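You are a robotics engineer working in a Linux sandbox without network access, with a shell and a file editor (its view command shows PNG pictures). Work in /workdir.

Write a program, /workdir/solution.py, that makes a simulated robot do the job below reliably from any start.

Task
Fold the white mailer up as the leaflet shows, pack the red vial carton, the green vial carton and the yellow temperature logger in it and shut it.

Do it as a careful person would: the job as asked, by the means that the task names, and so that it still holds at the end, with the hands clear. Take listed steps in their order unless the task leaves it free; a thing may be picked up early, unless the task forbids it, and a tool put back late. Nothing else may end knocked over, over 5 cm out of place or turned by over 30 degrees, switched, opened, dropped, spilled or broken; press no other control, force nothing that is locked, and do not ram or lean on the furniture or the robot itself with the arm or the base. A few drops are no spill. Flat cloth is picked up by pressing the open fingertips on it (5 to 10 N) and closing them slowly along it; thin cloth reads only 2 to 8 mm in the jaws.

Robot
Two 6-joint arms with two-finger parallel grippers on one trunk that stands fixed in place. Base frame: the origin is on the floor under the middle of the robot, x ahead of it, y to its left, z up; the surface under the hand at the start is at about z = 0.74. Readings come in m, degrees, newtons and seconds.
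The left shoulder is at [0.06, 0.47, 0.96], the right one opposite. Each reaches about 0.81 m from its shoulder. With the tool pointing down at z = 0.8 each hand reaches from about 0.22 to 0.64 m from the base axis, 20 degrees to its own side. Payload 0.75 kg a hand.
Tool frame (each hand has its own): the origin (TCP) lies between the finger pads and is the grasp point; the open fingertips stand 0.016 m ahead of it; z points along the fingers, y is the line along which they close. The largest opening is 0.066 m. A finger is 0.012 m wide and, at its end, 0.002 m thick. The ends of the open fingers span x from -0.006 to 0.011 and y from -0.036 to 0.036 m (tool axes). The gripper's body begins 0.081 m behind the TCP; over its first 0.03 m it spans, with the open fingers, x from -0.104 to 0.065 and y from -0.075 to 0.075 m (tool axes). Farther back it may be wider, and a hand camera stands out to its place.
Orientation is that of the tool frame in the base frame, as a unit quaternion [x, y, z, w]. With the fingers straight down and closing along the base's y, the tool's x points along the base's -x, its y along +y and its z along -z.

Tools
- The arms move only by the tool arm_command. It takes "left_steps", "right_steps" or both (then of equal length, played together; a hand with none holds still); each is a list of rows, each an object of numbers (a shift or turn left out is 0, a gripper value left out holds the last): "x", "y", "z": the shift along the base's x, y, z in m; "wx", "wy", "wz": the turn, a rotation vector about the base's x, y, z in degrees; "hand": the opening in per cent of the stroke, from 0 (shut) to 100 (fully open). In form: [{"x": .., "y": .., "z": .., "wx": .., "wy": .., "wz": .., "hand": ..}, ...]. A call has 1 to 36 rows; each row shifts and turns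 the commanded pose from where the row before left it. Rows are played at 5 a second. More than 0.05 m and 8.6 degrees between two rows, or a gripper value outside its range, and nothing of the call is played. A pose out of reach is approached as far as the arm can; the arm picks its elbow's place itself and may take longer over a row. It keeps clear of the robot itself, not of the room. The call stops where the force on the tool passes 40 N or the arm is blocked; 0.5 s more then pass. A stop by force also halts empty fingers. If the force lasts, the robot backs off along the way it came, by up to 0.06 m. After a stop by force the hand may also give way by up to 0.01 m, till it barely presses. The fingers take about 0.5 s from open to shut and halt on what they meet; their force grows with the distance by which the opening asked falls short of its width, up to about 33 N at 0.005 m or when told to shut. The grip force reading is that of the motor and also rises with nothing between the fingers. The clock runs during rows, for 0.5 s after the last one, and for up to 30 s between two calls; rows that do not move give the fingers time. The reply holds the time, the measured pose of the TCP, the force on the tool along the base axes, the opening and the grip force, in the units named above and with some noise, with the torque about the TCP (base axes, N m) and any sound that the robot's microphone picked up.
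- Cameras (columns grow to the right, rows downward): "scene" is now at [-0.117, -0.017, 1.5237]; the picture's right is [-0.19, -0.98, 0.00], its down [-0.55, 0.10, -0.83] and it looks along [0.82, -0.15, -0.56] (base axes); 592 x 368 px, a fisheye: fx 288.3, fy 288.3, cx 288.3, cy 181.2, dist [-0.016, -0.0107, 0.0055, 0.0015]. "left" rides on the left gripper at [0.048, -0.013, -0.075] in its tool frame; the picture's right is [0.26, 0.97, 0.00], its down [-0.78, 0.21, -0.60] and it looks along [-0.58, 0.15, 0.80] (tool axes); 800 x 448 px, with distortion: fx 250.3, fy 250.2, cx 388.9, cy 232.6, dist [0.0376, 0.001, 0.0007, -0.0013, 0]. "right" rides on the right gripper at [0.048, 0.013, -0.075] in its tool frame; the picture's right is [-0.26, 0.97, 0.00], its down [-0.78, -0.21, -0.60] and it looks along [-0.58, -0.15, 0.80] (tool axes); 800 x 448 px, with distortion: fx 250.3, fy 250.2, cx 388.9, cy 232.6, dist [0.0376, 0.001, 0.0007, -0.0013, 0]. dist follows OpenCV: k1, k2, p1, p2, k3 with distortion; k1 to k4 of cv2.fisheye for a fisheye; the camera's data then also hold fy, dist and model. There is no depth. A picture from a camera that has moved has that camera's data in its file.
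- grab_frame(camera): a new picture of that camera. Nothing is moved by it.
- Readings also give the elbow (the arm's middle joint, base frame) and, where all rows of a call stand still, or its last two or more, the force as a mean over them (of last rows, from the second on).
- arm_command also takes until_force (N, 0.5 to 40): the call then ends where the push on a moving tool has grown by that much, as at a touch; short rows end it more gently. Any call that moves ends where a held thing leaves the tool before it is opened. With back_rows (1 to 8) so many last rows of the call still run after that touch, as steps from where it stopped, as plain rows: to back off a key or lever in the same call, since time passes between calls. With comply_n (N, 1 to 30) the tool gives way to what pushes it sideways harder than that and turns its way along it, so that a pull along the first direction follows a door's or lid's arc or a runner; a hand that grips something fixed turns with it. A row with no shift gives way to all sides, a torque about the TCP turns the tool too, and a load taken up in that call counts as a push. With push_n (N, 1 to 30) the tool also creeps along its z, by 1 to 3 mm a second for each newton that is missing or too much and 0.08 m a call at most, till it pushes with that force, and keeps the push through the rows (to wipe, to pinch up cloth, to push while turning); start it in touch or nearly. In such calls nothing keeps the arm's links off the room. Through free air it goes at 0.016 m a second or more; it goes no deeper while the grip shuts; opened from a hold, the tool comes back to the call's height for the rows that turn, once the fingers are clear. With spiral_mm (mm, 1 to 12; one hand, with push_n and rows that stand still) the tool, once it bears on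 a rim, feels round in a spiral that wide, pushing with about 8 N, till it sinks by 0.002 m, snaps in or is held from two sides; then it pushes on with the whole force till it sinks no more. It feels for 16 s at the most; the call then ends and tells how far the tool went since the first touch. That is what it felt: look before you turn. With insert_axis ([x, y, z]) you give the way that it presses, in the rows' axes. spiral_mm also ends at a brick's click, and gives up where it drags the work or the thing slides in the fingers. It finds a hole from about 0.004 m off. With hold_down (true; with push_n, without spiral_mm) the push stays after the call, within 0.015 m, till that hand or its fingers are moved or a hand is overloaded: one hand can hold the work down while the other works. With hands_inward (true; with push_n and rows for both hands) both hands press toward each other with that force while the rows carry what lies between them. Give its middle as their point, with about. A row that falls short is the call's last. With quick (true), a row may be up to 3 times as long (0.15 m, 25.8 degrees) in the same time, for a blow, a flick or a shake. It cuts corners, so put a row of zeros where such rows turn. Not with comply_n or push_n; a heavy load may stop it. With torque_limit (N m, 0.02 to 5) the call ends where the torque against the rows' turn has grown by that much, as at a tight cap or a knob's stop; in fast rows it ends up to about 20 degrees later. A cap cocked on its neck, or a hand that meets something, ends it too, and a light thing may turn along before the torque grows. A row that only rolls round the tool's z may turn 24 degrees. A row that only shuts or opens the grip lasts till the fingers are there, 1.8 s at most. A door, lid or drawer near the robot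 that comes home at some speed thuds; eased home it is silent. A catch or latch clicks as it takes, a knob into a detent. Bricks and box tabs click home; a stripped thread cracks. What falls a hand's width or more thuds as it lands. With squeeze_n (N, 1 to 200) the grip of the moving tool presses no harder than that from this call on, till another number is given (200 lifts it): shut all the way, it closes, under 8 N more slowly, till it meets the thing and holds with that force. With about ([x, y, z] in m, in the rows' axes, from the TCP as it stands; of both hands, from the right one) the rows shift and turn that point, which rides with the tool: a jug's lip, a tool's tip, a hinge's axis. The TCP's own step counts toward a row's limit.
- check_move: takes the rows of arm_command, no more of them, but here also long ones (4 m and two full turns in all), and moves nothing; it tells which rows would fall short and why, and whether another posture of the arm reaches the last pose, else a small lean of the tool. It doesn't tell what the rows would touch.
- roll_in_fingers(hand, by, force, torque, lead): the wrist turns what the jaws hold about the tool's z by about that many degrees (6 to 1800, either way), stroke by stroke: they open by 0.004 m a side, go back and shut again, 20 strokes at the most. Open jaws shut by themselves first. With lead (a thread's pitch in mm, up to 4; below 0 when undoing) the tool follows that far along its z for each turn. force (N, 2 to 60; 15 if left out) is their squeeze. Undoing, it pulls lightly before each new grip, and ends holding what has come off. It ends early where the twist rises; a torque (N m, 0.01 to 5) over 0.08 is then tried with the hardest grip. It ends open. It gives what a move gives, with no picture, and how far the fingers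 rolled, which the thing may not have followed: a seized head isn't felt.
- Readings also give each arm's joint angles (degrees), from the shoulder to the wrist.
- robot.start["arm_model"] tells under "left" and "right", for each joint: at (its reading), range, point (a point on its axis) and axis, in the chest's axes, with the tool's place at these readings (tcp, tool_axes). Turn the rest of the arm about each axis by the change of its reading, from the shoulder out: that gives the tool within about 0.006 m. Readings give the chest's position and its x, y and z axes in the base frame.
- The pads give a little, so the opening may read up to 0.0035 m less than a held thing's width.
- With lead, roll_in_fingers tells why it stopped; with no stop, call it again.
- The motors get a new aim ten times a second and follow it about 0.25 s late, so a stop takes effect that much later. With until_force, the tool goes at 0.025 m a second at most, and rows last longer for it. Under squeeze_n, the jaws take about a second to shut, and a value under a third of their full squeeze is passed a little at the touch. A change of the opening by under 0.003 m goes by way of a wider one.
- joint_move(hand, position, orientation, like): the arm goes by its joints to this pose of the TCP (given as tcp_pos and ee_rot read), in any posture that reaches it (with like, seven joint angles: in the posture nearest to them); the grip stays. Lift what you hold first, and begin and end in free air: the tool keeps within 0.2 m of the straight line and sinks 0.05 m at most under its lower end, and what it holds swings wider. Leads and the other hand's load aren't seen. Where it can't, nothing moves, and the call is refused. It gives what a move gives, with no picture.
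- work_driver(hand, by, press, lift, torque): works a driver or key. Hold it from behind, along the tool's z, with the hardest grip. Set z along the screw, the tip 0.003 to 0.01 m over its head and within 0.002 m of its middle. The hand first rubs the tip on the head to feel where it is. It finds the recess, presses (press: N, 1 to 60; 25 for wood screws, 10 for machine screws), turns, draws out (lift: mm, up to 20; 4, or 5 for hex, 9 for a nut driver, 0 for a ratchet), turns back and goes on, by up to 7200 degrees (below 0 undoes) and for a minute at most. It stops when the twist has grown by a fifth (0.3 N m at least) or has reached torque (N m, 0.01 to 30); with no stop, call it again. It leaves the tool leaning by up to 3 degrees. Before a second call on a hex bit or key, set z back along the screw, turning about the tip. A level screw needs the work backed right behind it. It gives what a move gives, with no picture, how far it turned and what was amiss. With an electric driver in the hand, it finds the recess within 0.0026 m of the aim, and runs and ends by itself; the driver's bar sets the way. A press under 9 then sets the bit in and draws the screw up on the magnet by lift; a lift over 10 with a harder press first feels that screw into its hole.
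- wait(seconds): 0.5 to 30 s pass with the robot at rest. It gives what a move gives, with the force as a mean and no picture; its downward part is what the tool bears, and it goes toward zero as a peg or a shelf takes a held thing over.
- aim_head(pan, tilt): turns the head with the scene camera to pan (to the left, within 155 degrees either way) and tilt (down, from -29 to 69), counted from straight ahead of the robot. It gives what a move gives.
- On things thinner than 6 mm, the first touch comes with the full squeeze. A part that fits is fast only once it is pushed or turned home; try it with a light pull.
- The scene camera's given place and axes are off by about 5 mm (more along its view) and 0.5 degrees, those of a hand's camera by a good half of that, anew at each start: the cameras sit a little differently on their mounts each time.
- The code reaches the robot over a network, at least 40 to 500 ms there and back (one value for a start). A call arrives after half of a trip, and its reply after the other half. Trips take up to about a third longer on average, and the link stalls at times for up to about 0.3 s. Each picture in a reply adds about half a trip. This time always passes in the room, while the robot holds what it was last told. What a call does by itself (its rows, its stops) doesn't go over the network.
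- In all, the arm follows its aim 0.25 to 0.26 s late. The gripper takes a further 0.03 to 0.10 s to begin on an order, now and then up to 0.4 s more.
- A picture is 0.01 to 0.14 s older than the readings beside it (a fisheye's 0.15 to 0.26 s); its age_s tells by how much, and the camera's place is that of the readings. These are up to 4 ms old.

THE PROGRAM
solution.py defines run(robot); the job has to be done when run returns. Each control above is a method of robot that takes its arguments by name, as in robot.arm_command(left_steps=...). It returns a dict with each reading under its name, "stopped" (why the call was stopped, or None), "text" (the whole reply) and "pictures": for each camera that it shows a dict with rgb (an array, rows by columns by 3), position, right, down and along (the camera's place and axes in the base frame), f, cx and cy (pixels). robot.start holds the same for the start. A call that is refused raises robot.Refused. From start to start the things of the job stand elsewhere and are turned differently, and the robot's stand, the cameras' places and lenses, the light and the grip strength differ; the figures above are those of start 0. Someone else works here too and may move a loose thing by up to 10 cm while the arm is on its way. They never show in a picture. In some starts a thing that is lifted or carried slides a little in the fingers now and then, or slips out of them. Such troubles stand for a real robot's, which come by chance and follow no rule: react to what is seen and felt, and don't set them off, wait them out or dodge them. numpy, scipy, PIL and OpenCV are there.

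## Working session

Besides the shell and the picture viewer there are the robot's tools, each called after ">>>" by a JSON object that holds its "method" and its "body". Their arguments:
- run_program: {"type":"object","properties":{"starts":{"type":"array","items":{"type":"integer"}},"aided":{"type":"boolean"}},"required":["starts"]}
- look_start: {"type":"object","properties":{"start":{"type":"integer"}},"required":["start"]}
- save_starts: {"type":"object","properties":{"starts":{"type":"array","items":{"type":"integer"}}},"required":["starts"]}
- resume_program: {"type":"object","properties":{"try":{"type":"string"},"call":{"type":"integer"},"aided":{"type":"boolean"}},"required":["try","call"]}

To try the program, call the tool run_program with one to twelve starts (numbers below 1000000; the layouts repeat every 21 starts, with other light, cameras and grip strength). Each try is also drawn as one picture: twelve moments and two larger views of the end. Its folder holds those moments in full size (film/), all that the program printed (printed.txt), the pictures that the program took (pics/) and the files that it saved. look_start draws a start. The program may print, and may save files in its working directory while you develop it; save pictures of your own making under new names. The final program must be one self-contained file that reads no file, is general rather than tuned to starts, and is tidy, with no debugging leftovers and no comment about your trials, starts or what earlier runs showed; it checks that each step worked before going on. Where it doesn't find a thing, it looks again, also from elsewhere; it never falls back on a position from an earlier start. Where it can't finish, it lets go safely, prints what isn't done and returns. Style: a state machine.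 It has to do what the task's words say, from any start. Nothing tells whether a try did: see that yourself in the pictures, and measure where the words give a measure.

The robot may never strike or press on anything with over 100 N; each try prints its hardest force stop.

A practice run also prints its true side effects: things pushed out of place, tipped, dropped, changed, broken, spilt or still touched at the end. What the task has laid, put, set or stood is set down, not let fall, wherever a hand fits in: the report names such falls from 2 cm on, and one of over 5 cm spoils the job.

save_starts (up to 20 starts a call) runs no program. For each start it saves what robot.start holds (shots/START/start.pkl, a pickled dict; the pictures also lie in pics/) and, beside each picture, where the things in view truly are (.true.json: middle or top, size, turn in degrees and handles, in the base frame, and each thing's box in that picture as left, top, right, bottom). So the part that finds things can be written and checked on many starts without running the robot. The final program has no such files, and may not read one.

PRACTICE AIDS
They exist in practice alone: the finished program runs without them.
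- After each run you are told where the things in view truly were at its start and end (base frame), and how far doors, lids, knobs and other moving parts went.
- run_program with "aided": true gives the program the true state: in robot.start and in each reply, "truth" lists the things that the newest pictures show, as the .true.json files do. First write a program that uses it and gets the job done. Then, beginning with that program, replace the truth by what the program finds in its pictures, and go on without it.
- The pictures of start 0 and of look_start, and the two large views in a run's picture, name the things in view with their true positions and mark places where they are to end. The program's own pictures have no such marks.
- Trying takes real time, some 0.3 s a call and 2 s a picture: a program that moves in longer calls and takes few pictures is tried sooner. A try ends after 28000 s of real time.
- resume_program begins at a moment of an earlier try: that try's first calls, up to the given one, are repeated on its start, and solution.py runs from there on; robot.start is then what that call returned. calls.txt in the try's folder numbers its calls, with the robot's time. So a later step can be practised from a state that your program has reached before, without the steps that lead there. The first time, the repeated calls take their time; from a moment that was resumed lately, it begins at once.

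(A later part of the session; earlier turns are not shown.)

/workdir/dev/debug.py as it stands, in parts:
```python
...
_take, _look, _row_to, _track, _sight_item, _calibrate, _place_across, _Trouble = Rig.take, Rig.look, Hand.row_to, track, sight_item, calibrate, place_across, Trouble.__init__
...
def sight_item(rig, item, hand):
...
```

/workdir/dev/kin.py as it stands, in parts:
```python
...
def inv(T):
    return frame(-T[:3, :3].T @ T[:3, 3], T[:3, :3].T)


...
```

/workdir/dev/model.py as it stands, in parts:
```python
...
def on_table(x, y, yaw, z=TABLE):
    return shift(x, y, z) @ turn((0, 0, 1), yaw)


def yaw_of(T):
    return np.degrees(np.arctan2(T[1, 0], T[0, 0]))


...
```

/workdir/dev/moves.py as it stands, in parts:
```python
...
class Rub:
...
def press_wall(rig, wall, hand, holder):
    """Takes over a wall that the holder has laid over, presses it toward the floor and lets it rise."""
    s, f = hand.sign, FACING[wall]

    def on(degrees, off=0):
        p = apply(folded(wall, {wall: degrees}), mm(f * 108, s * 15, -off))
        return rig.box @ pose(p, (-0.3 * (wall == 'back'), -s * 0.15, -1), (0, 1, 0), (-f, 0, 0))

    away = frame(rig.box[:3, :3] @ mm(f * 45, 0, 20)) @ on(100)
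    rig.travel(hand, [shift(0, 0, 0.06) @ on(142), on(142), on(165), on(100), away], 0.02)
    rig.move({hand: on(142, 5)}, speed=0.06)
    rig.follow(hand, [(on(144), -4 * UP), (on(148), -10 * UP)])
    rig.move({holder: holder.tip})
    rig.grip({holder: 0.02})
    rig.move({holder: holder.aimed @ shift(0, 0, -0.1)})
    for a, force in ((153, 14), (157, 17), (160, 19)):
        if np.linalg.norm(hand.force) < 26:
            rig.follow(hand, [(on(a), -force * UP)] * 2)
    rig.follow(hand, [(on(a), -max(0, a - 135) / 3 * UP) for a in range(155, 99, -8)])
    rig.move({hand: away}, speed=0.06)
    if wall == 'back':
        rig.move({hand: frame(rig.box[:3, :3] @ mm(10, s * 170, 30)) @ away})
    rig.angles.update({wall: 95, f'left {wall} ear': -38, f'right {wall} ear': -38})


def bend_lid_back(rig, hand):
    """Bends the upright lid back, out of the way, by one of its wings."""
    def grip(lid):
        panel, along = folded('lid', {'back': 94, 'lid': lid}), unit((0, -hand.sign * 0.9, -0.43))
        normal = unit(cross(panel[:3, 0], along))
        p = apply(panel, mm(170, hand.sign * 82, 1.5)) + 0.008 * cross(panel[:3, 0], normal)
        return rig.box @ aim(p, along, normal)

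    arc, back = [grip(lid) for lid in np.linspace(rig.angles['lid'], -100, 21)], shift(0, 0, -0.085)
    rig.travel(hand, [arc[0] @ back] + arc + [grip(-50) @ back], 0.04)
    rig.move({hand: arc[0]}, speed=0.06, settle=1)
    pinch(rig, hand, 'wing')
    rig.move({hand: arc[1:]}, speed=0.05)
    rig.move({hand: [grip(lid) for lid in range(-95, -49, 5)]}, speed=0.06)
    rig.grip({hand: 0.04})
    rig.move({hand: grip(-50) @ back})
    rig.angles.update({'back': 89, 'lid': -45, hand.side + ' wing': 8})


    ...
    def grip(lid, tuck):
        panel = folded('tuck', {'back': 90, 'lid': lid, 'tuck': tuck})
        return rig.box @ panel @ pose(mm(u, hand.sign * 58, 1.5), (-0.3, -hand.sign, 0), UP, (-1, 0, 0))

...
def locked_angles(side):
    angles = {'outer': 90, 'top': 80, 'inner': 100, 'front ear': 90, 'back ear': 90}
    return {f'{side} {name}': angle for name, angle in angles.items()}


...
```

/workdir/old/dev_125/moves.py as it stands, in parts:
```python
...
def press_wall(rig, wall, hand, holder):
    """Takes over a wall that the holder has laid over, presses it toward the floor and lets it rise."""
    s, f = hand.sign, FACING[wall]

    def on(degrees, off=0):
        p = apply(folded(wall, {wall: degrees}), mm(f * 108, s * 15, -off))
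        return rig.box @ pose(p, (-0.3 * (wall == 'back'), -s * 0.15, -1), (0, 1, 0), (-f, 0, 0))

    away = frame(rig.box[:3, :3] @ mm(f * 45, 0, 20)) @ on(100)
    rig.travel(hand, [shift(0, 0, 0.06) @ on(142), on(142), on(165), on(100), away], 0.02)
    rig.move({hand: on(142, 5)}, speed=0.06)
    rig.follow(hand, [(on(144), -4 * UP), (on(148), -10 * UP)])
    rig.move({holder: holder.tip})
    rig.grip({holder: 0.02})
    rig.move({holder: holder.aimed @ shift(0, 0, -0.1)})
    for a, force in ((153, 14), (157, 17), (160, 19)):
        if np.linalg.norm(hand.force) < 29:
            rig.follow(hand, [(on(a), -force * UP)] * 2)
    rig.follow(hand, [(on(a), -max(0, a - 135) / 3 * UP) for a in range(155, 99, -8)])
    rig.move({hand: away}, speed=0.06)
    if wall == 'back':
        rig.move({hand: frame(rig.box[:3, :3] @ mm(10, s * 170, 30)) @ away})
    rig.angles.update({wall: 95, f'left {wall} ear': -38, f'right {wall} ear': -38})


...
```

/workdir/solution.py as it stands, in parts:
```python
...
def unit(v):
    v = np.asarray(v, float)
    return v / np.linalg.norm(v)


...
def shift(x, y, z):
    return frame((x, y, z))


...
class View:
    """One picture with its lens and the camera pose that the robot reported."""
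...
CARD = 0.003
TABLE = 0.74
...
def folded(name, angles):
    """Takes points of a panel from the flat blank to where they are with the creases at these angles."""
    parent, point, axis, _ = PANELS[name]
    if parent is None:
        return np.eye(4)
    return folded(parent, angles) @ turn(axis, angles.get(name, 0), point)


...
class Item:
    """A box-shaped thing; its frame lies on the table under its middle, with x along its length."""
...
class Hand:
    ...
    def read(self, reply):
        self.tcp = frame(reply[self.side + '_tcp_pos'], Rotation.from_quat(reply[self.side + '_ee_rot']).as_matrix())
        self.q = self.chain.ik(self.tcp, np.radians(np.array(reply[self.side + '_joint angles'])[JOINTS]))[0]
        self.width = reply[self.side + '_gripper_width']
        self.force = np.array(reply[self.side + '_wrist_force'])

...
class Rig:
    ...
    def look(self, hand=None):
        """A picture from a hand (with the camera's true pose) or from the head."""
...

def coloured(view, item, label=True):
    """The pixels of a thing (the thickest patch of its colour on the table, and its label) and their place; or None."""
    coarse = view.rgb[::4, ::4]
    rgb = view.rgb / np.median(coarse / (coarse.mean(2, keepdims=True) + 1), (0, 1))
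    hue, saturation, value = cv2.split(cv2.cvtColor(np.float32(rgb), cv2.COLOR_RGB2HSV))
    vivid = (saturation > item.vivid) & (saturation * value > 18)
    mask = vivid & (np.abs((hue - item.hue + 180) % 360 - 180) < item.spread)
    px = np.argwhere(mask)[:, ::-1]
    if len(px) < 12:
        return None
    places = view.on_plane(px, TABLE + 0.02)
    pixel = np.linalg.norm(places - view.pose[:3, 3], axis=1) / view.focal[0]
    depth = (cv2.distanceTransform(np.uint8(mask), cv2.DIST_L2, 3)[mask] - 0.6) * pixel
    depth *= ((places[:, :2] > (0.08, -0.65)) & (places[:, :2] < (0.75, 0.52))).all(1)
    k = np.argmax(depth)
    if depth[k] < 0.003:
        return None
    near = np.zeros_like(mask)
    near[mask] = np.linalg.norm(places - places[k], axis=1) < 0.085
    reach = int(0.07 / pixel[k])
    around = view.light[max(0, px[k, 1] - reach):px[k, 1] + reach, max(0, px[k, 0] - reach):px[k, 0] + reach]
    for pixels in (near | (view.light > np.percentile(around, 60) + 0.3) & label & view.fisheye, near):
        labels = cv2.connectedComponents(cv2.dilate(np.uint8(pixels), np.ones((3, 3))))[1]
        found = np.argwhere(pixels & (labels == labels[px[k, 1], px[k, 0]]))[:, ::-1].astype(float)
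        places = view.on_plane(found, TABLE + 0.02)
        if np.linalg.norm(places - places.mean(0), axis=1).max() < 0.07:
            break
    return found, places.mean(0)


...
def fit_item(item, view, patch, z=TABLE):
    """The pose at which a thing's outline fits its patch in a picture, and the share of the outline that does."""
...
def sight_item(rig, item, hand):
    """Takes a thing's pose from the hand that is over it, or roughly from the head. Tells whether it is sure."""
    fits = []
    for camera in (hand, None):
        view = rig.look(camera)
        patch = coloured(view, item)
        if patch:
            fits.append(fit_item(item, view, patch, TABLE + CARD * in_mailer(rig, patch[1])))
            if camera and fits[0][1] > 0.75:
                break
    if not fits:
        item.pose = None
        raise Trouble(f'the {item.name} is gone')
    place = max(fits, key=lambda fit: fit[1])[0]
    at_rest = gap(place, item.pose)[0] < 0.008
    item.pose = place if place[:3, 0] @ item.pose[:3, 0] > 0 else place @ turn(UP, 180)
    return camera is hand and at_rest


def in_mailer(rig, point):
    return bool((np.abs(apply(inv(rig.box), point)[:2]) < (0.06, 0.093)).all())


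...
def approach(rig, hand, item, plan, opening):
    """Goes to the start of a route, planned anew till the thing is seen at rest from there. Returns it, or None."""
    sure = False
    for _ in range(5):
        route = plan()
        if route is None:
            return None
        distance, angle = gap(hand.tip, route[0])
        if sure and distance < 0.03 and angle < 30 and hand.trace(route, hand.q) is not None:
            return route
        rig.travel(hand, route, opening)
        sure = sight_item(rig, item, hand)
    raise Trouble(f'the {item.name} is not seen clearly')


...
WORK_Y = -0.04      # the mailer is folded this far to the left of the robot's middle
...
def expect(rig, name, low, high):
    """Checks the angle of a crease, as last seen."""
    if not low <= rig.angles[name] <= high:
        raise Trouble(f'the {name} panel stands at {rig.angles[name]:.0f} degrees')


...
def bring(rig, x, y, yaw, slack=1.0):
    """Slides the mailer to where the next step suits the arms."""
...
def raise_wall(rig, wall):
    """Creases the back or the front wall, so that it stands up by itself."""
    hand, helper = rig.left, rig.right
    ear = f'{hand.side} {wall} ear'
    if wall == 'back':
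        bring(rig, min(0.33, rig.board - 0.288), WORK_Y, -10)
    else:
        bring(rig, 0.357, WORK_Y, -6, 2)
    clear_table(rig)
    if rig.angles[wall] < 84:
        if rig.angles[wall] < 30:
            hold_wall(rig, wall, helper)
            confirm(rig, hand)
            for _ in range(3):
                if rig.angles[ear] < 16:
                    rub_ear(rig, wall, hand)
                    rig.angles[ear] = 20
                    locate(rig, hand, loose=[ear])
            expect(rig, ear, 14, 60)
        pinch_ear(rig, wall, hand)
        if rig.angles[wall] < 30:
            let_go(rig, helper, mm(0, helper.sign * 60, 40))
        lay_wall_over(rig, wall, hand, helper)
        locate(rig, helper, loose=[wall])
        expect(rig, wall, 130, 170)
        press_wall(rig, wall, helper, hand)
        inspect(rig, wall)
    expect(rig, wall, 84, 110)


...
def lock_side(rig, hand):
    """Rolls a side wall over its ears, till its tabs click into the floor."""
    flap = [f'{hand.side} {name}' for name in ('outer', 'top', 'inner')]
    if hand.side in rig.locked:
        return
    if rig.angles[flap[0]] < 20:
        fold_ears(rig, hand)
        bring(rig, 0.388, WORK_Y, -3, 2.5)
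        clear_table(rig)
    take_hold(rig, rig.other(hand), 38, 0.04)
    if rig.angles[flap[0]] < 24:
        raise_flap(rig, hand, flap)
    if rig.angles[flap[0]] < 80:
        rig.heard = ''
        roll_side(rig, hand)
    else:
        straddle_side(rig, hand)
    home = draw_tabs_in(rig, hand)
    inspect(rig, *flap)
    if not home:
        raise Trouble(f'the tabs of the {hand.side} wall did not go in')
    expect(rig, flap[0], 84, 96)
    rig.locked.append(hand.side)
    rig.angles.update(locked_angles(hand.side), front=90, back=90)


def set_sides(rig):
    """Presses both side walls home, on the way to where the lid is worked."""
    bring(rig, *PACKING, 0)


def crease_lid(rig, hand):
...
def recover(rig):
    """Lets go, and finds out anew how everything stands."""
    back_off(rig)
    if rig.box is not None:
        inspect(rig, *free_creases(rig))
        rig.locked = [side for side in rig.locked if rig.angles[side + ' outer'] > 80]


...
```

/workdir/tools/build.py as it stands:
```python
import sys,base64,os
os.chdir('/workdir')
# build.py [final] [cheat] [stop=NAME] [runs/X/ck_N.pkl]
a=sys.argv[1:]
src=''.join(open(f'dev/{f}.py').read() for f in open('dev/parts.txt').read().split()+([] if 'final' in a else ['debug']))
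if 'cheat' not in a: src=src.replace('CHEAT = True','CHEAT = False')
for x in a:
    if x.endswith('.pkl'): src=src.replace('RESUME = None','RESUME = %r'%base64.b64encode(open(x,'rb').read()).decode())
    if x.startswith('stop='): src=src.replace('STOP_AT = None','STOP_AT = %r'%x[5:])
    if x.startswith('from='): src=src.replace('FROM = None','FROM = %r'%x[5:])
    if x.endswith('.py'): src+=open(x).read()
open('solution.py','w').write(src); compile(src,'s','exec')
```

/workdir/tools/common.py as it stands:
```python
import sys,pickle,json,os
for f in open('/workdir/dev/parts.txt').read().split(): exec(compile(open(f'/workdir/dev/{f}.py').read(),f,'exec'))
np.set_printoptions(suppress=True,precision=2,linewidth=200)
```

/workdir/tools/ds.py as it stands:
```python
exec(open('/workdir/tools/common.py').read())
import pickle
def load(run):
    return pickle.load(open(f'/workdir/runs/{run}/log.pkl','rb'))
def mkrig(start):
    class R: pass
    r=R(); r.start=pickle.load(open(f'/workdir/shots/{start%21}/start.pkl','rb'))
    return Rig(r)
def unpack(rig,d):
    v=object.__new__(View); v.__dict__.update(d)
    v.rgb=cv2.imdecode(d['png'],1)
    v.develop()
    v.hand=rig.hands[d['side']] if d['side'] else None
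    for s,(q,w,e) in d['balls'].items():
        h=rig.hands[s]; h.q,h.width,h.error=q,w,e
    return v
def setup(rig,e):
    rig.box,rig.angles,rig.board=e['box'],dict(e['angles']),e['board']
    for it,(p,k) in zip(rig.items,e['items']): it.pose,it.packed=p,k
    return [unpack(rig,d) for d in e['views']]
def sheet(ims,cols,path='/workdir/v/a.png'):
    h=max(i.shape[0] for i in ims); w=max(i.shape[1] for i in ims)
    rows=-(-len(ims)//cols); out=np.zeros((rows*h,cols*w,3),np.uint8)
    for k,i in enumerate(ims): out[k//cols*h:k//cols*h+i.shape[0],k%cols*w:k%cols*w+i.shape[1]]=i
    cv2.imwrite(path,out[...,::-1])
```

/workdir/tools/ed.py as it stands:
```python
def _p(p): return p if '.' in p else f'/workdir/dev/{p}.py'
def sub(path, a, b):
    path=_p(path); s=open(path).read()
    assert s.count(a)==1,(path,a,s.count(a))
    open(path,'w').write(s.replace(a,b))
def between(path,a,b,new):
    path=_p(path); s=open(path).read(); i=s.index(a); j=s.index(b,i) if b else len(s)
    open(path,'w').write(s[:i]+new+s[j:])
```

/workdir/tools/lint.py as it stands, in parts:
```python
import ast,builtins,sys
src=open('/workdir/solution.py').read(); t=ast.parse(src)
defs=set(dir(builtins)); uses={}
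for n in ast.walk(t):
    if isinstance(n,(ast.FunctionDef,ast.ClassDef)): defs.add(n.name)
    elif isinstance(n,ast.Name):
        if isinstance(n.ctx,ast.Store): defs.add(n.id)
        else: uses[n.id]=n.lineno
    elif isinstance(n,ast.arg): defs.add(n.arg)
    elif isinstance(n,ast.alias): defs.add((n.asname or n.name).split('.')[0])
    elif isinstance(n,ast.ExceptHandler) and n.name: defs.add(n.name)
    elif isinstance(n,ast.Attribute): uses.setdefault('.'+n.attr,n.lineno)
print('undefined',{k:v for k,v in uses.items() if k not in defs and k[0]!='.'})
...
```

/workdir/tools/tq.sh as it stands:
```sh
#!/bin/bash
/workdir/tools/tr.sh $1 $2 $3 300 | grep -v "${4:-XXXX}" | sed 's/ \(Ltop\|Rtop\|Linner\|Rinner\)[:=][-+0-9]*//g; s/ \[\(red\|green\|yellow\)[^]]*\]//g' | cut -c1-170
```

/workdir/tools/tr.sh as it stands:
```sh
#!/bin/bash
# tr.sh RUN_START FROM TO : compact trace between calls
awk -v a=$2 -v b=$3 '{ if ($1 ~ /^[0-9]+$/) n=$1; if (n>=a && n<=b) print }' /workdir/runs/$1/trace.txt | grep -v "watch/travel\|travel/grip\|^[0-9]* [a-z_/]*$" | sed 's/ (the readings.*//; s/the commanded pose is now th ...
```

View /workdir/v/b.png

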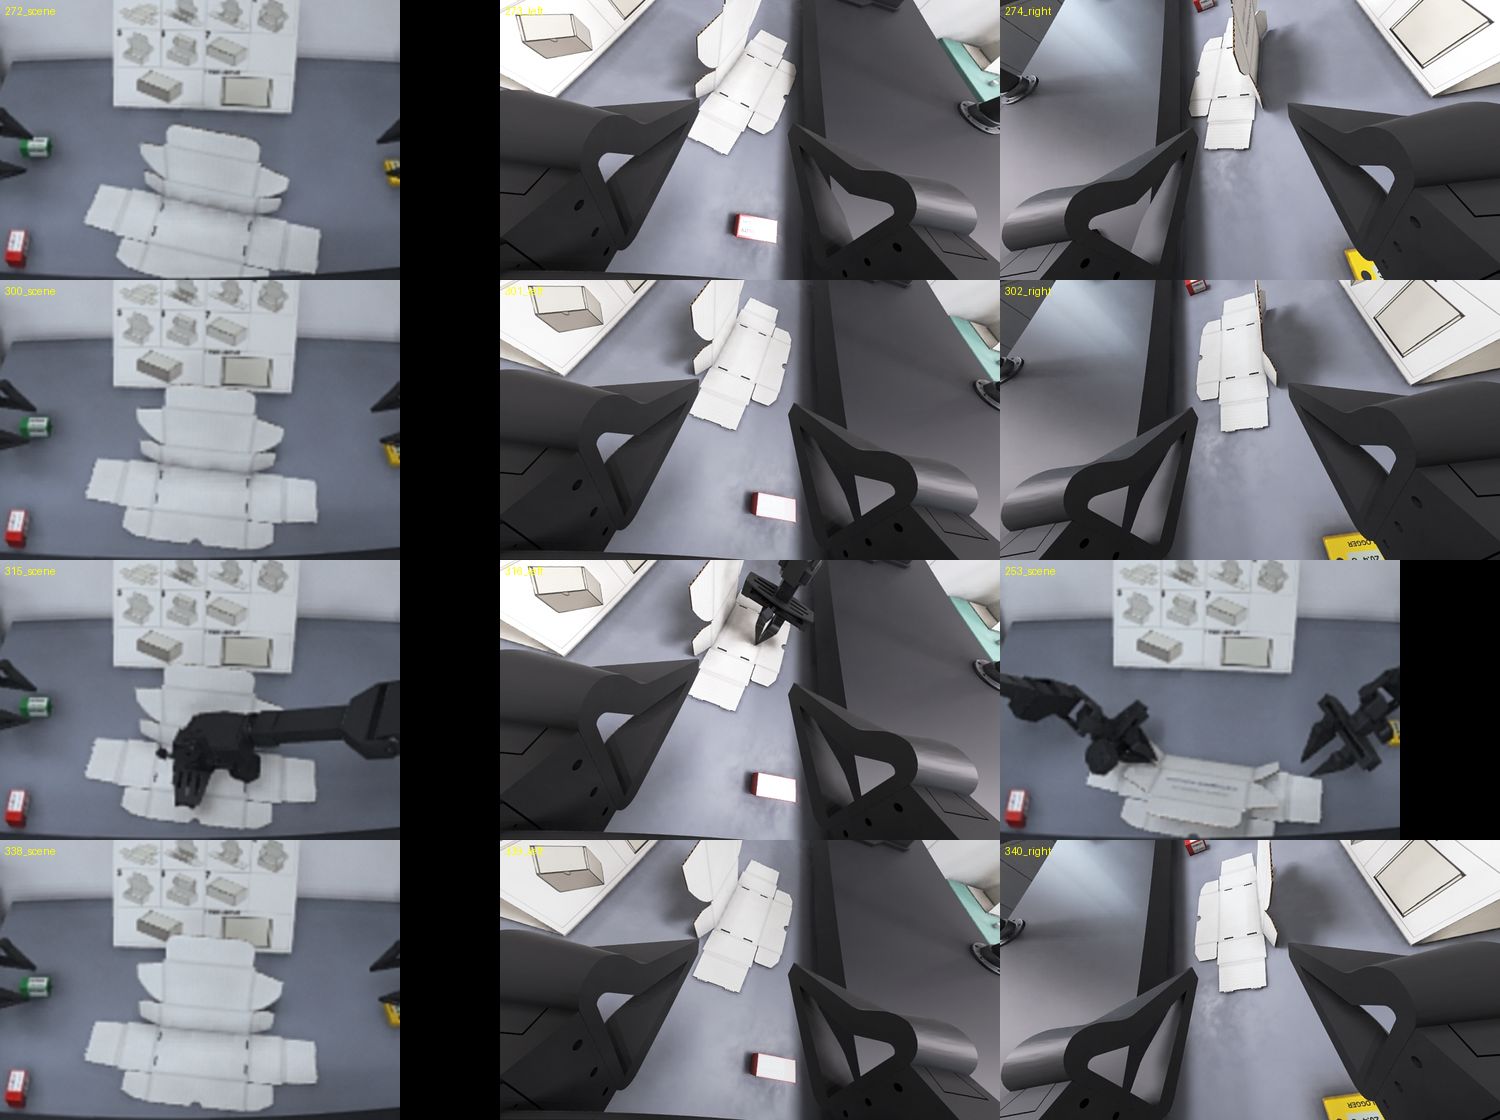

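```bash
cd /workdir; for d in runs/125_start*; do n=$(grep -n "bend_lid_back" $d/trace.txt | head -1 | cut -d: -f1); head -$n $d/trace.txt | grep "#[0-9]* q" | tail -1 | cut -c1-200;  head -$n $d/trace.txt | grep -o " back=[-0-9]*" | tail -1; done; ls runs/125_start131/*.pkl | tr '\n' ' '; grep -n "press_wall\|lay_wall" runs/125_start131/trace.txt | head -12 | cut -c1-150; grep -n "ERR" -B12 -A6 dev/debug.py | head -60
```

```text
  #17 q0.88 box 357,-36,-7 moved 1,3,-0  ERR 2,7,0.3 Lwing:+17
 back=95
  #16 q0.88 box 355,-38,-6 moved 0,1,0  ERR -1,1,0.2 Lwing:+16
 back=95
  #12 q0.94 box 357,-40,-7 moved -0,1,0  ERR 7,0,-0.1 
 back=96
  #19 q0.88 box 357,-39,-7 moved -0,1,0  ERR 6,0,-0.4 Lwing:+13
 back=94
  #16 q0.88 box 355,-39,-7 moved -0,1,0  ERR 2,-2,0.3 Lwing:+16
 back=95
  #17 q0.91 box 355,-39,-6 moved -0,1,-0  ERR 4,-4,-0.6 Lwing:+13
 back=96
  #16 q0.88 box 357,-40,-7 moved 0,2,-0  ERR 3,4,0.2 Lwing:+15
 back=95
  #15 q0.89 box 355,-41,-6 moved -1,1,0  ERR 4,-3,-0.2 Lwing:+13
 back=95
  #14 q0.87 box 358,-35,-7 moved 1,5,-0  ERR 3,-1,-0.6 Lwing:+18
 back=95
  #14 q0.86 box 355,-39,-7 moved -1,1,-0  ERR 4,1,0.2 Lwing:+17
 back=96
  #14 q0.89 box 355,-38,-7 moved -0,1,-0  ERR 3,8,0.6 Lwing:+14
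 back=94
  #16 q0.93 box 358,-39,-6 moved -0,0,-0  ERR 1,-0,0.0 Lwing:+6
 back=96
runs/125_start131/ck_0.pkl runs/125_start131/ck_175.pkl runs/125_start131/ck_19.pkl runs/125_start131/ck_234.pkl runs/125_start131/ck_309.pkl runs/125_start131/ck_367.pkl runs/125_start131/ck_408.pkl runs/125_start131/ck_463.pkl runs/125_start131/ck_518.pkl runs/125_start131/ck_554.pkl runs/125_start131/ck_596.pkl runs/125_start131/ck_630.pkl runs/125_start131/ck_670.pkl runs/125_start131/ck_701.pkl runs/125_start131/ck_751.pkl runs/125_start131/log.pkl 141:150 raise_wall/lay_wall_over L 19,99,33 off 5,2,2 F 9,-6,18 w3.6 R -8,-151,7 off 2,-1,2 F 0,2,8 w30.2 [white 325,-47,3,-102,1] Rbe=-6 Router=-4 Rt
142:151 lay_wall_over/let_go L 17,98,31 off 3,1,0 F 5,-2,19 w2.5 R -7,-149,8 off 3,1,3 F 4,3,-4 w29.9 Rbe=-14 Louter=2 Lbe=-40
143:152 lay_wall_over/let_go L 16,99,29 off 1,2,-2 F 6,-3,17 w2.2 R -8,-169,102 off 2,1,-1 F 7,5,-5 w29.9 [white 321,-43,4,-105,1] Rbe=-27 back=148 Rt
146:156 press_wall/travel L 23,98,29 off 1,3,-2 F 5,-3,18 w2.1 R 11,-20,89 off 9,152,-13 F -9,-11,-0 w20.2 [white 319,-42,4,-106,1] Rbe=-33
147:157 raise_wall/press_wall L 23,98,29 off 1,3,-2 F 4,-1,18 w2.1 R 16,-16,38 off 1,-1,-2 F 1,2,4 w20.2
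148:158 raise_wall/press_wall L 22,97,28 off 0,2,-3 F 3,-2,16 w2.1 R 12,-19,26 off 3,-4,-5 F 7,5,20 w19.5 [white 318,-41,1,-107,0] Rbe=-36 back=151 Ro
149:159 raise_wall/press_wall L 22,97,28 off -0,-0,-0 F -9,9,10 w2.1 Rbe=-40
150:160 press_wall/grip L 23,97,26 off 1,-0,-2 F -2,4,3 w19.6 R 12,-19,25 off 3,-4,-7 F 6,4,16 w19.4 Rbe=-44 lid=0 Lbe=-44
151:161 raise_wall/press_wall L 22,169,95 off 1,1,-3 F 10,-7,-5 w19.6 Rbe=-49 back=154 lid=-1 Lbe=-49
152:162 raise_wall/press_wall R 10,-19,22 off 3,-4,-6 F 7,7,23 w19.5 Rbe=-57 back=157 lid=-6 Lbe=-56
153:163 raise_wall/press_wall R 8,-19,18 off 3,-4,-6 F 1,2,25 w19.3 Rbe=-70 back=160 lid=-11 Lbe=-70
154:164 raise_wall/press_wall R 8,-19,17 off 4,-4,-4 F 5,5,31 w19.1 Rbe=-76 back=162 lid=-13 Lbe=-76
117-
118-
119-def track(rig, views, loose=()):
120-    e = entry(rig, 'track', views, loose=loose)
121-    (B, ang), before, q = e['true'], rig.box, 0
122-    try: _track(rig, views, loose); q = SHARE[0]
123-    finally:
124-        e['got'] = rig.box, dict(rig.angles)
125-        d = inv(before) @ rig.box
126-        s = f"  #{len(LOG) - 1} q{q:.2f} box {I(rig.box[:2, 3] * 1e3)},{yaw_of(rig.box):.0f} moved {I(d[:2, 3] * 1e3)},{yaw_of(d):.0f} " + ' '.join(f'{short(n)}={rig.angles[n]:.0f}' for n in loose)
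127-        if B is not None:
128-            d = inv(B) @ rig.box
129:            s += f" ERR {I(d[:2, 3] * 1e3)},{yaw_of(d):.1f} " + ' '.join(f'{short(n)}:{rig.angles[n] - a:+.0f}' for n, a in ang.items() if abs(rig.angles[n] - a) > 4)
130-        note(s)
131-
132-
133-def sight_item(rig, item, hand):
134-    looks, before = [], item.pose
135-    def spy(h=None): looks.append(Rig.look(rig, h)); return looks[-1]
136-    rig.look = spy
137-    try: sure = _sight_item(rig, item, hand)
138-    finally:
139-        del rig.look
140-        entry(rig, 'item', looks, item=item.name)
141-    d = inv(true_item(item)) @ item.pose if item.name in TRUTH else np.eye(4)
142:    note(f'  #{len(LOG) - 1} item {item.name[:5]} sure={sure} moved {gap(before, item.pose)[0] * 1e3:.0f} ERR {I(d[:2, 3] * 1e3)},{(yaw_of(d) + 90) % 180 - 90:.0f}')
143-    return sure
144-
145-
146-def calibrate(hands, seen, box):
147-    out = _calibrate(hands, seen, box)
148-    note(f'  # calibrate {len(seen)} misfit {out[1]:.2f}')
```

```bash
cd /workdir; python3 - <<'E'
exec(open('/workdir/tools/ed.py').read())
sub('moves',"np.linalg.norm(hand.force) < 26:","np.linalg.norm(hand.force) < 29:")
sub('moves',"""    def grip(lid):
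        panel, along = folded('lid', {'back': 94, 'lid': lid}), unit((0, -hand.sign * 0.9, -0.43))""",
"""    def grip(lid, wall=94):
        panel, along = folded('lid', {'back': wall, 'lid': lid}), unit((0, -hand.sign * 0.9, -0.43))""")
sub('moves',"""    arc, back = [grip(lid) for lid in np.linspace(rig.angles['lid'], -100, 21)], shift(0, 0, -0.085)
""","""    walls = np.interp(range(21), (0, 6), (rig.angles['back'], 94))
    arc, back = list(map(grip, np.linspace(rig.angles['lid'], -100, 21), walls)), shift(0, 0, -0.085)
""")
sub('steps',"""    hand, helper = rig.left, rig.right
    bring(rig, 0.357, WORK_Y, -6)
""","""    hand, helper = rig.left, rig.right
    if rig.angles['lid'] > -10 and rig.angles['back'] < 82:
        raise_wall(rig, 'back')
    bring(rig, 0.357, WORK_Y, -6)
""")
sub('steps',"    expect(rig, flap[0], 84, 96)\n","    expect(rig, flap[0], 75, 100)\n")
sub('steps',"""on the way to where the lid is worked.\"\"\"
""","""on the way to where the lid is worked.\"\"\"
    for hand in (rig.right, rig.left):
        lock_side(rig, hand)
""")
sub('steps',"""        rig.locked = [side for side in rig.locked if rig.angles[side + ' outer'] > 80]
""","""        rig.locked = [side for side in rig.locked if rig.angles[side + ' outer'] > 68]
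        for side in rig.locked:
            rig.angles.update(locked_angles(side))
""")
sub('track',"def coloured(view, item, label=True):","def coloured(view, item, label=True, faded=1.0):")
sub('track',"(saturation > item.vivid)","(saturation > faded * item.vivid)")
sub('track',"""    for camera in (hand, None):
        view = rig.look(camera)
        patch = coloured(view, item)
        if patch:
            fits.append(fit_item(item, view, patch, TABLE + CARD * in_mailer(rig, patch[1])))
            if camera and fits[0][1] > 0.75:
                break
""","""    for camera in (hand, None):
        view = rig.look(camera)
        for faded in (1, 0.65, 0.4) if camera else (1,):      # glare washes the colour out
            patch = coloured(view, item, faded=faded)
            if patch and not any(share > 0.75 for _, share in fits):
                fits.append(fit_item(item, view, patch, TABLE + CARD * in_mailer(rig, patch[1])))
        if any(share > 0.75 for _, share in fits):
            break
""")
E
grep -n "def locked_angles" -A4 dev/moves.py; python3 tools/build.py final; cat > t/red163.py <<'E'
import sys, json, glob, importlib.util, numpy as np, cv2
from PIL import Image
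spec=importlib.util.spec_from_file_location('s',sys.argv[1]); S=importlib.util.module_from_spec(spec); spec.loader.exec_module(S)
def load(f):
    d=json.load(open(f[:-4]+'.json')); d['rgb']=np.array(Image.open(f).convert('RGB')); return S.View(d)
red=S.Item('red vial carton', (64, 32, 32), -40, 0, 15, 0.36)
for f in [f'runs/133_start163/pics/{n}_left.png' for n in ('088','091','094','117','120','145','175','205')]+['runs/133_start163/pics/089_scene.png','runs/133_start167/pics/273_left.png','runs/133_start167/pics/301_left.png','runs/133_start170/pics/756_left.png']:
    v=load(f); s=f[-27:]
    for faded in (1,.65,.4):
        p=S.coloured(v,red,faded=faded)
        if p:
            T,q=S.fit_item(red,v,p); s+=f' | {(T[:2,3]*1e3).round()} {np.degrees(np.arctan2(T[1,0],T[0,0]))%180:.0f} q{q:.2f}'
        else: s+=' | none'
    print(s)
E
python3 t/red163.py solution.py
```

```text
337:def locked_angles(side):
338-    angles = {'outer': 90, 'top': 80, 'inner': 100, 'front ear': 90, 'back ear': 90}
339-    return {f'{side} {name}': angle for name, angle in angles.items()}
340-
341-
_start163/pics/088_left.png | [244. 255.] 84 q0.42 | [240. 253.] 88 q1.00 | [240. 253.] 88 q1.00
_start163/pics/091_left.png | [243. 255.] 85 q0.50 | [241. 253.] 87 q1.00 | [241. 253.] 87 q1.00
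_start163/pics/094_left.png | [240. 254.] 89 q0.75 | [240. 253.] 88 q1.00 | [240. 253.] 88 q1.00
_start163/pics/117_left.png | [240. 253.] 89 q0.79 | [240. 253.] 88 q1.00 | [240. 253.] 88 q1.00
_start163/pics/120_left.png | [240. 254.] 89 q0.75 | [241. 254.] 87 q1.00 | [240. 254.] 88 q1.00
_start163/pics/145_left.png | [241. 254.] 89 q0.79 | [241. 254.] 87 q0.83 | [241. 254.] 88 q1.00
_start163/pics/175_left.png | [240. 254.] 89 q0.79 | [241. 254.] 88 q1.00 | [241. 254.] 87 q1.00
_start163/pics/205_left.png | [241. 254.] 89 q0.75 | [241. 254.] 87 q1.00 | [241. 253.] 87 q1.00
start163/pics/089_scene.png | [250. 260.] 86 q1.00 | [251. 260.] 87 q1.00 | [252. 261.] 87 q1.00
_start167/pics/273_left.png | [266. 287.] 37 q0.29 | [262. 297.] 14 q0.12 | [264. 301.] 3 q0.21
_start167/pics/301_left.png | [277. 291.] 38 q0.29 | [274. 292.] 37 q0.29 | [270. 306.] 3 q0.25
_start170/pics/756_left.png | [265. 287.] 32 q0.29 | [272. 327.] 93 q0.62 | [270. 327.] 87 q0.83
```

```bash
cd /workdir; python3 - <<'E'
exec(open('/workdir/tools/ed.py').read())
sub('track',"def coloured(view, item, label=True, faded=1.0):","def coloured(view, item, label=True, faded=1.0):")
sub('track',"""    for pixels in (near | (view.light > np.percentile(around, 60) + 0.3) & label & view.fisheye, near):
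""","""    white = (view.light > np.percentile(around, 60) + 0.3) & label & (view.fisheye or faded < 0.5)
    for pixels in (near | white, near):
""")
sub('track',"(1, 0.65, 0.4) if camera","(1, 0.55, 0.4) if camera")
sub('track','''def sight_item(rig, item, hand):
    """Takes a thing's pose from the hand that is over it, or roughly from the head. Tells whether it is sure."""''','''def sight_item(rig, item, hand, head_will_do=False):
    """Takes a thing's pose from the hand that is over it, or else from the head. Tells whether it is sure."""''')
sub('track',"    place = max(fits, key=lambda fit: fit[1])[0]\n","    place, share = max(fits, key=lambda fit: fit[1])\n")
sub('track',"    return camera is hand and at_rest\n","    return at_rest and share > 0.75 and (camera is hand or head_will_do)\n")
sub('moves',"""    for _ in range(5):
        route = plan()""","""    for looks in range(7):
        route = plan()""")
sub('moves',"        sure = sight_item(rig, item, hand)\n","        sure = sight_item(rig, item, hand, head_will_do=looks > 2)\n")
sub('debug',"def sight_item(rig, item, hand):","def sight_item(rig, item, hand, **k):")
sub('debug',"_sight_item(rig, item, hand)","_sight_item(rig, item, hand, **k)")
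E
grep -n "sight_item" dev/*.py; python3 tools/build.py final; sed -i 's/(1,.65,.4)/(1,.55,.4)/' t/red163.py; python3 t/red163.py solution.py | tail -6; grep -n "^def entry" -A14 dev/debug.py
```

```text
dev/debug.py:69:_take, _look, _row_to, _track, _sight_item, _calibrate, _place_across, _Trouble = Rig.take, Rig.look, Hand.row_to, track, sight_item, calibrate, place_across, Trouble.__init__
dev/debug.py:133:def sight_item(rig, item, hand, **k):
dev/debug.py:137:    try: sure = _sight_item(rig, item, hand, **k)
dev/moves.py:591:        sure = sight_item(rig, item, hand, head_will_do=looks > 2)
dev/track.py:333:def sight_item(rig, item, hand, head_will_do=False):
_start163/pics/175_left.png | [240. 254.] 89 q0.79 | [241. 254.] 88 q1.00 | [241. 254.] 88 q1.00
_start163/pics/205_left.png | [241. 254.] 89 q0.75 | [241. 254.] 87 q1.00 | [241. 253.] 87 q1.00
start163/pics/089_scene.png | [250. 260.] 86 q1.00 | [252. 260.] 87 q1.00 | [252. 261.] 87 q1.00
_start167/pics/273_left.png | [266. 287.] 37 q0.29 | [260. 298.] 13 q0.21 | [253. 302.] 0 q1.00
_start167/pics/301_left.png | [277. 291.] 38 q0.29 | [273. 293.] 38 q0.33 | [262. 305.] 5 q0.83
_start170/pics/756_left.png | [265. 287.] 32 q0.29 | [273. 327.] 93 q0.62 | [270. 327.] 86 q0.83
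103:def entry(rig, kind, views, **more):
104-    LOG.append(dict(more, kind=kind, state=STATE[0], where=where(), views=[pack_view(v) for v in views], box=rig.box, angles=dict(rig.angles), board=rig.board,
105-                    items=[(i.pose, i.packed) for i in rig.items], truth={k: dict(t) for k, t in TRUTH.items()}, true=true_state(views[0].n - 1)))
106-    return LOG[-1]
107-
108-
109-SHARE, _agreement = [0], agreement
110-def agreement(*a):
111-    SHARE[0] = _agreement(*a); return SHARE[0]
112-
113-
114-def true_item(item):
115-    t = TRUTH[item.name]
116-    return on_table(*t['centre'][:2], t['yaw'])
117-
```

```bash
cd /workdir; python3 tools/build.py; grep -n "^def pack_view" -A14 dev/debug.py; grep -n "unpack_view" tools/*.py t/*.py | head -5; head -20 $(grep -l "'item'" t/*.py tools/*.py | head -1)
```

```text
98:def pack_view(v):
99-    d = {k: x for k, x in v.__dict__.items() if k not in ('rgb', 'pale', 'bright', 'hand', 'light', 'card')}
100-    return dict(d, png=cv2.imencode('.png', v.rgb)[1], side=v.hand.side if v.hand else None)
101-
102-
103-def entry(rig, kind, views, **more):
104-    LOG.append(dict(more, kind=kind, state=STATE[0], where=where(), views=[pack_view(v) for v in views], box=rig.box, angles=dict(rig.angles), board=rig.board,
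105-                    items=[(i.pose, i.packed) for i in rig.items], truth={k: dict(t) for k, t in TRUTH.items()}, true=true_state(views[0].n - 1)))
106-    return LOG[-1]
107-
108-
109-SHARE, _agreement = [0], agreement
110-def agreement(*a):
111-    SHARE[0] = _agreement(*a); return SHARE[0]
112-
exec(open('/workdir/tools/ds.py').read())
import glob
_bb=behind_base
for run in sys.argv[1:]:
    D=load(run); rig=mkrig(int(run.split('start')[1]))
    for k,e in enumerate(D['log']):
        if 'item' in e and e['item'] in e['truth']:
            views=setup(rig,e); it=[i for i in rig.items if i.name==e['item']][0]; t=e['truth'][it.name]; T0=on_table(*t['centre'][:2],t['yaw'])
            if T0[0,3]>0.275: continue
            for v in views:
                p=coloured(v,it)
                if not p: continue
                s=''
                for f in (lambda v,p: p[...,0]<-9,_bb):
                    behind_base=f; T,q=fit_item(it,v,p); d=inv(T0)@T
                    s+=f' | {d[0,3]*1e3:3.0f},{d[1,3]*1e3:3.0f},{(yaw_of(d)+90)%180-90:3.0f} q{q:.2f}'
                print(run,k,it.name[0],f'{T0[0,3]:.3f}','hand' if v.hand else 'head',s)
```

```bash
cd /workdir; cat > t/faded.py <<'E'
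exec(open('/workdir/tools/ds.py').read())
n=[0,0,0]; acc=[0,0,0]; bad=[0,0,0]
for run in sys.argv[1:]:
    D=load(run); rig=mkrig(int(run.split('start')[1]))
    for k,e in enumerate(D['log']):
        if 'item' in e and e['item'] in e['truth'] and e['kind']=='item':
            views=setup(rig,e); it=[i for i in rig.items if i.name==e['item']][0]; t=e['truth'][it.name]; T0=on_table(*t['centre'][:2],t['yaw'])
            v=views[0]; s=''; flag=False; first=None
            for j,f in enumerate((1,.55,.4)):
                p=coloured(v,it,faded=f); n[j]+=1
                if not p: s+=' | none'; continue
                T,q=fit_item(it,v,p); d=inv(T0)@T
                if j==0 and q>.75: first=T
                s+=f' | {d[0,3]*1e3:3.0f},{d[1,3]*1e3:3.0f},{(yaw_of(d)+90)%180-90:3.0f} q{q:.2f}'
                if q>.75:
                    acc[j]+=1
                    ref=T0 if first is None else first; dd=inv(ref)@T
                    if np.hypot(*dd[:2,3])>(.009 if first is None else .004) or abs((yaw_of(dd)+90)%180-90)>8: bad[j]+=1; flag=True
            if flag or first is None: print(run,k,it.name[0],s)
print(n,acc,bad)
E
time python3 t/faded.py 125_start129 125_start130 125_start131 125_start133 125_start134 125_start135 125_start137 125_start139 2>&1 | tail -30
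```

```text
125_start129 8 y  | -11, -4,  2 q0.46 | -11, -4,  2 q0.54 | -11, -4,  3 q0.54
[52, 52, 52] [51, 51, 51] [0, 0, 0]
real	0m10.401s
user	0m8.821s
sys	0m0.495s
```

```bash
cd /workdir; cat > t/weak.py <<'E'
_press_wall, _expect, COUNT = press_wall, expect, [0]
def press_wall(rig, wall, hand, holder):
    if wall == 'front': raise Stop
    COUNT[0] += 1
    def follow(h, steps, **k):
        if len(steps) == 2 and steps[0] is steps[1] and -steps[0][1][2] > (10, 15, 99, 99, 99)[COUNT[0] - 1]: return
        return type(rig).follow(rig, h, steps, **k)
    rig.follow = follow
    try: _press_wall(rig, wall, hand, holder)
    finally: del rig.follow
def expect(rig, name, low, high):
    if name == 'back' and low == 84 and COUNT[0] == 1: low = 60
    _expect(rig, name, low, high)
_raise_wall = raise_wall
def raise_wall(rig, wall):
    if wall == 'front': raise Stop
    _raise_wall(rig, wall)
E
python3 tools/build.py runs/125_start132/ck_19.pkl t/weak.py
```

```text
(no output)
```

>>> {"method": "resume_program", "body": {"try": "125_start132", "call": 19, "aided": true}}

```text
start 132: the program ran to its end; ended at 333 s after 258 calls; force stops 0; side effects: none; picture: runs/134_start132/film.png
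truly, at the start (base frame, m): white mailer middle [0.28, -0.041, 0.741], turned -117.0 degrees; red vial carton middle [0.276, 0.232, 0.756], turned -112.0 degrees; white mailer inside top [0.284, -0.043, 0.743], turned -117.0 degrees; green vial carton middle [0.493, 0.25, 0.756], turned -73.0 degrees; yellow temperature logger middle [0.226, -0.434, 0.749], turned -82.0 degrees; white mailer left inner wall middle [0.367, 0.132, 0.741], turned to 0.0 degrees (shut 90.0, open 0.0); white mailer left wall top middle [0.352, 0.102, 0.741], turned to 0.0 degrees (shut 90.0, open 0.0); white mailer left outer wall middle [0.336, 0.071, 0.741], turned to -0.0 degrees (shut 90.0, open 0.0); white mailer left front ear middle [0.256, 0.098, 0.741], turned to -0.0 degrees (shut 90.0, open 0.0); white mailer right lid wing middle [0.384, -0.211, 0.741], turned to 0.0 degrees (shut 90.0, open 0.0); white mailer left back ear middle [0.406, 0.023, 0.741], turned to 0.0 degrees (shut 90.0, open 0.0); white mailer right back ear middle [0.304, -0.18, 0.741], turned to 0.0 degrees (shut 90.0, open 0.0); white mailer front wall middle [0.204, -0.003, 0.741], turned to 0.0 degrees (shut 90.0, open 0.0); white mailer lid middle [0.431, -0.117, 0.741], turned to -0.0 degrees (shut 90.0, open 0.0); white mailer tuck flap middle [0.503, -0.153, 0.741], turned to -0.0 degrees (shut 90.0, open 0.0); white mailer back wall middle [0.357, -0.08, 0.741], turned to -0.0 degrees (shut 90.0, open 0.0)
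truly, at the end (base frame, m): white mailer middle [0.349, -0.041, 0.741], turned -95.0 degrees; red vial carton middle [0.257, 0.308, 0.756], turned -180.0 degrees; white mailer inside top [0.353, -0.042, 0.743], turned -95.0 degrees; green vial carton middle [0.524, 0.311, 0.756], turned 2.0 degrees; yellow temperature logger middle [0.28, -0.428, 0.749], turned -80.0 degrees; white mailer right inner wall middle [0.331, -0.235, 0.742], turned to 0.6 degrees (shut 90.0, open 0.0); white mailer right lid wing middle [0.439, -0.156, 0.838], turned to 0.1 degrees (shut 90.0, open 0.0); white mailer left inner wall middle [0.368, 0.152, 0.742], turned to -0.0 degrees (shut 90.0, open 0.0); white mailer right wall top middle [0.334, -0.2, 0.742], turned to 0.7 degrees (shut 90.0, open 0.0); white mailer right back ear middle [0.404, -0.159, 0.771], turned to -23.1 degrees (shut 90.0, open 0.0); white mailer left wall top middle [0.364, 0.118, 0.742], turned to 0.4 degrees (shut 90.0, open 0.0); white mailer left lid wing middle [0.458, 0.054, 0.839], turned to 3.5 degrees (shut 90.0, open 0.0); white mailer right outer wall middle [0.337, -0.166, 0.742], turned to 0.0 degrees (shut 90.0, open 0.0); white mailer left outer wall middle [0.361, 0.083, 0.742], turned to 0.0 degrees (shut 90.0, open 0.0); white mailer left back ear middle [0.425, 0.064, 0.771], turned to -21.8 degrees (shut 90.0, open 0.0); white mailer left front ear middle [0.276, 0.08, 0.742], turned to 1.1 degrees (shut 90.0, open 0.0)
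truly, parts that move: white mailer left inner wall turns from 90 (shut) to 0 (open) degrees: 0 at the start, 0 to 0 on the way, -0 at the end; white mailer left wall top turns from 90 (shut) to 0 (open) degrees: 0 at the start, 0 to 0.4 on the way, 0.4 at the end; white mailer left outer wall turns from 90 (shut) to 0 (open) degrees: -0 at the start, -0.1 to 1.6 on the way, 0 at the end; white mailer left front ear turns from 90 (shut) to 0 (open) degrees: -0 at the start, -0 to 1.3 on the way, 1.1 at the end; white mailer right lid wing turns from 90 (shut) to 0 (open) degrees: 0 at the start, 0 to 0.1 on the way, 0.1 at the end; white mailer left back ear turns from 90 (shut) to 0 (open) degrees: 0 at the start, -49.3 to 47.8 on the way, -21.8 at the end; white mailer right back ear turns from 90 (shut) to 0 (open) degrees: 0 at the start, -49.4 to 0.1 on the way, -23.1 at the end; white mailer front wall turns from 90 (shut) to 0 (open) degrees: 0 at the start, 0 to 0.2 on the way, 0.2 at the end
END front wall 277 Linner=-0 Ltop=0 Louter=0 Lfe=1 Rwing=0 Lbe=-22 Rbe=-23 front=0 lid=-44 tuck=-0 back=84 Router=0 Rinner=1 Lwing=4 Rfe=1 Rtop=1 cpu 11
```

```bash
cd /workdir; tools/tq.sh 134_start132 185 300 "watch\|travel\|touch_down" | grep -v "slide" | tail -32; grep -c . runs/134_start132/trace.txt; grep -i "trouble" runs/134_start132/trace.txt
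```

```text
194 raise_wall/lay_wall_over L 20,98,32 off 6,1,1 F 7,-6,17 w2.9 R -10,-150,7 off -0,-0,2 F 1,5,10 w30.3 Lbe=-37 Rbe=-8 Router=-3 Lwing=-14
195 lay_wall_over/let_go L 18,98,30 off 4,1,-1 F 4,-5,17 w2.3 R -10,-150,7 off -0,0,2 F 2,-0,-3 w30.2 Lbe=-39 Rbe=-16
196 lay_wall_over/let_go L 17,99,29 off 2,2,-2 F 4,-2,16 w2.2 R -9,-170,102 off 1,-0,-1 F 8,5,-6 w30.3 [white 322,-46,3,-102,1] Louter=2 Rbe=-26 back=148
  #13 q0.95 box 328,-47,-12 moved -4,-0,-2 back=148 ERR 7,0,-0.1 Lwing:+14
201 press_wall/press_wall L 17,100,28 off 2,3,-3 F 2,-2,17 w2.2 R 16,-15,37 off 1,-0,-3 F 2,1,3 w20.3
202 press_wall/press_wall L 17,100,27 off 1,3,-4 F 3,-2,15 w2.2 R 11,-17,27 off 2,-2,-4 F 8,7,21 w19.9 [white 319,-44,1,-104,0] Rbe=-36 back=151 Router=0
203 press_wall/press_wall L 17,100,26 off -0,-0,-0 F -8,8,10 w2.2 R 11,-17,27 off 2,-2,-5 F 6,7,21 w19.9 Lbe=-40 Rbe=-40
204 press_wall/grip L 16,100,24 off -0,-0,-3 F -6,4,5 w20.0 Lbe=-45 Rbe=-44 back=153
205 press_wall/press_wall L 13,169,94 off -1,-1,-3 F 10,-7,-7 w20.0 R 10,-17,25 off 1,-2,-7 F 3,6,15 w19.4 Lbe=-49 Rbe=-49 lid=-1
206 press_wall/press_wall L 13,170,94 off -2,-1,-3 F 9,-7,-6 w20.0 R 39,-17,49 off -1,-2,-5 F -10,-9,2 w20.2 [white 311,-43,1,-105,0] Louter=0 Lbe=-22 Rbe=-23 back=102
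207 press_wall/press_wall R 91,-18,71 off -1,-3,-4 F -12,-11,1 w20.2 back=91
208 press_wall/press_wall R 102,-185,102 off 1,0,-3 F 10,5,-4 w20.2
  #14 q0.83 box 317,-43,-16 moved -12,2,-3 back=92 ERR 5,2,-0.4 Lbe:-15 Rbe:-15 Lwing:+14
== lid back @216 t255
  #15 q0.87 box 316,-42,-16 moved -0,0,-0  ERR 5,2,-0.7 Lbe:-15 Rbe:-14 Lwing:+14
  #16 q0.85 box 355,-42,-8 moved -2,-2,-2  ERR 5,0,-0.4 Lbe:-15 Rbe:-14 Lwing:+14
248 hold/lower L -39,290,200 off -2,-0,1 F 6,-1,-4 w66.0 R -41,28,9 off -1,-2,-4 F -2,-2,4 w0.1
249 lower/settle R -39,30,10 off 1,-0,-3 F -1,-1,-3 w0.1
254 hold/bear_down R -38,32,7 off 2,2,2 F 1,0,-2 w0.1
255 hold/bear_down R -39,31,7 off 1,1,2 F 7,10,11 w0.1
  #17 q0.87 box 354,-41,-8 moved -1,1,-0  ERR 4,1,-0.5 Lbe:-14 Rbe:-14 Lwing:+10
261 lid_back/bend_lid_back L 59,91,114 off -1,1,-3 F -11,7,4 w39.9
262 bend_lid_back/settle L 62,90,116 off 2,-0,-1 F -11,6,3 w39.9
263 pinch/grip R -39,29,6 off 0,0,1 F 5,8,12 w0.1 back=85 Lwing=3
264 lid_back/bend_lid_back L 110,93,67 off 8,4,4 F -3,4,8 w2.1 [white 349,-41,1,-95,0] lid=-88 Lwing=24
265 lid_back/bend_lid_back L 91,92,102 off 5,2,-1 F 13,-6,0 w2.1 lid=-45 back=86 Lwing=18
266 bend_lid_back/grip L 85,90,98 off -1,1,-5 F 8,-4,-6 w39.9 back=85 Lwing=4
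267 lid_back/bend_lid_back L 84,168,132 off -1,1,-7 F 13,-6,-7 w39.9
268 lid_back/let_go R -39,29,7 off 1,1,2 F -2,-4,-1 w0.1
269 lid_back/let_go L 84,168,133 off -2,2,-7 F 11,-5,-7 w39.9 R -52,28,95 off -2,-1,-8 F 0,-0,-6 w0.1
  #18 q0.91 box 354,-41,-6 moved -0,-1,2 lid=-47 ERR 5,0,-0.5 Lbe:-14 Rbe:-14
== front wall @277 t332
235
```

```bash
cd /workdir; python3 tools/build.py final; python3 tools/lint.py; cp solution.py old/final_c.py; diff old/final_b.py solution.py | grep -c '^>'
```

```text
undefined {}
unused []
long []
29
```

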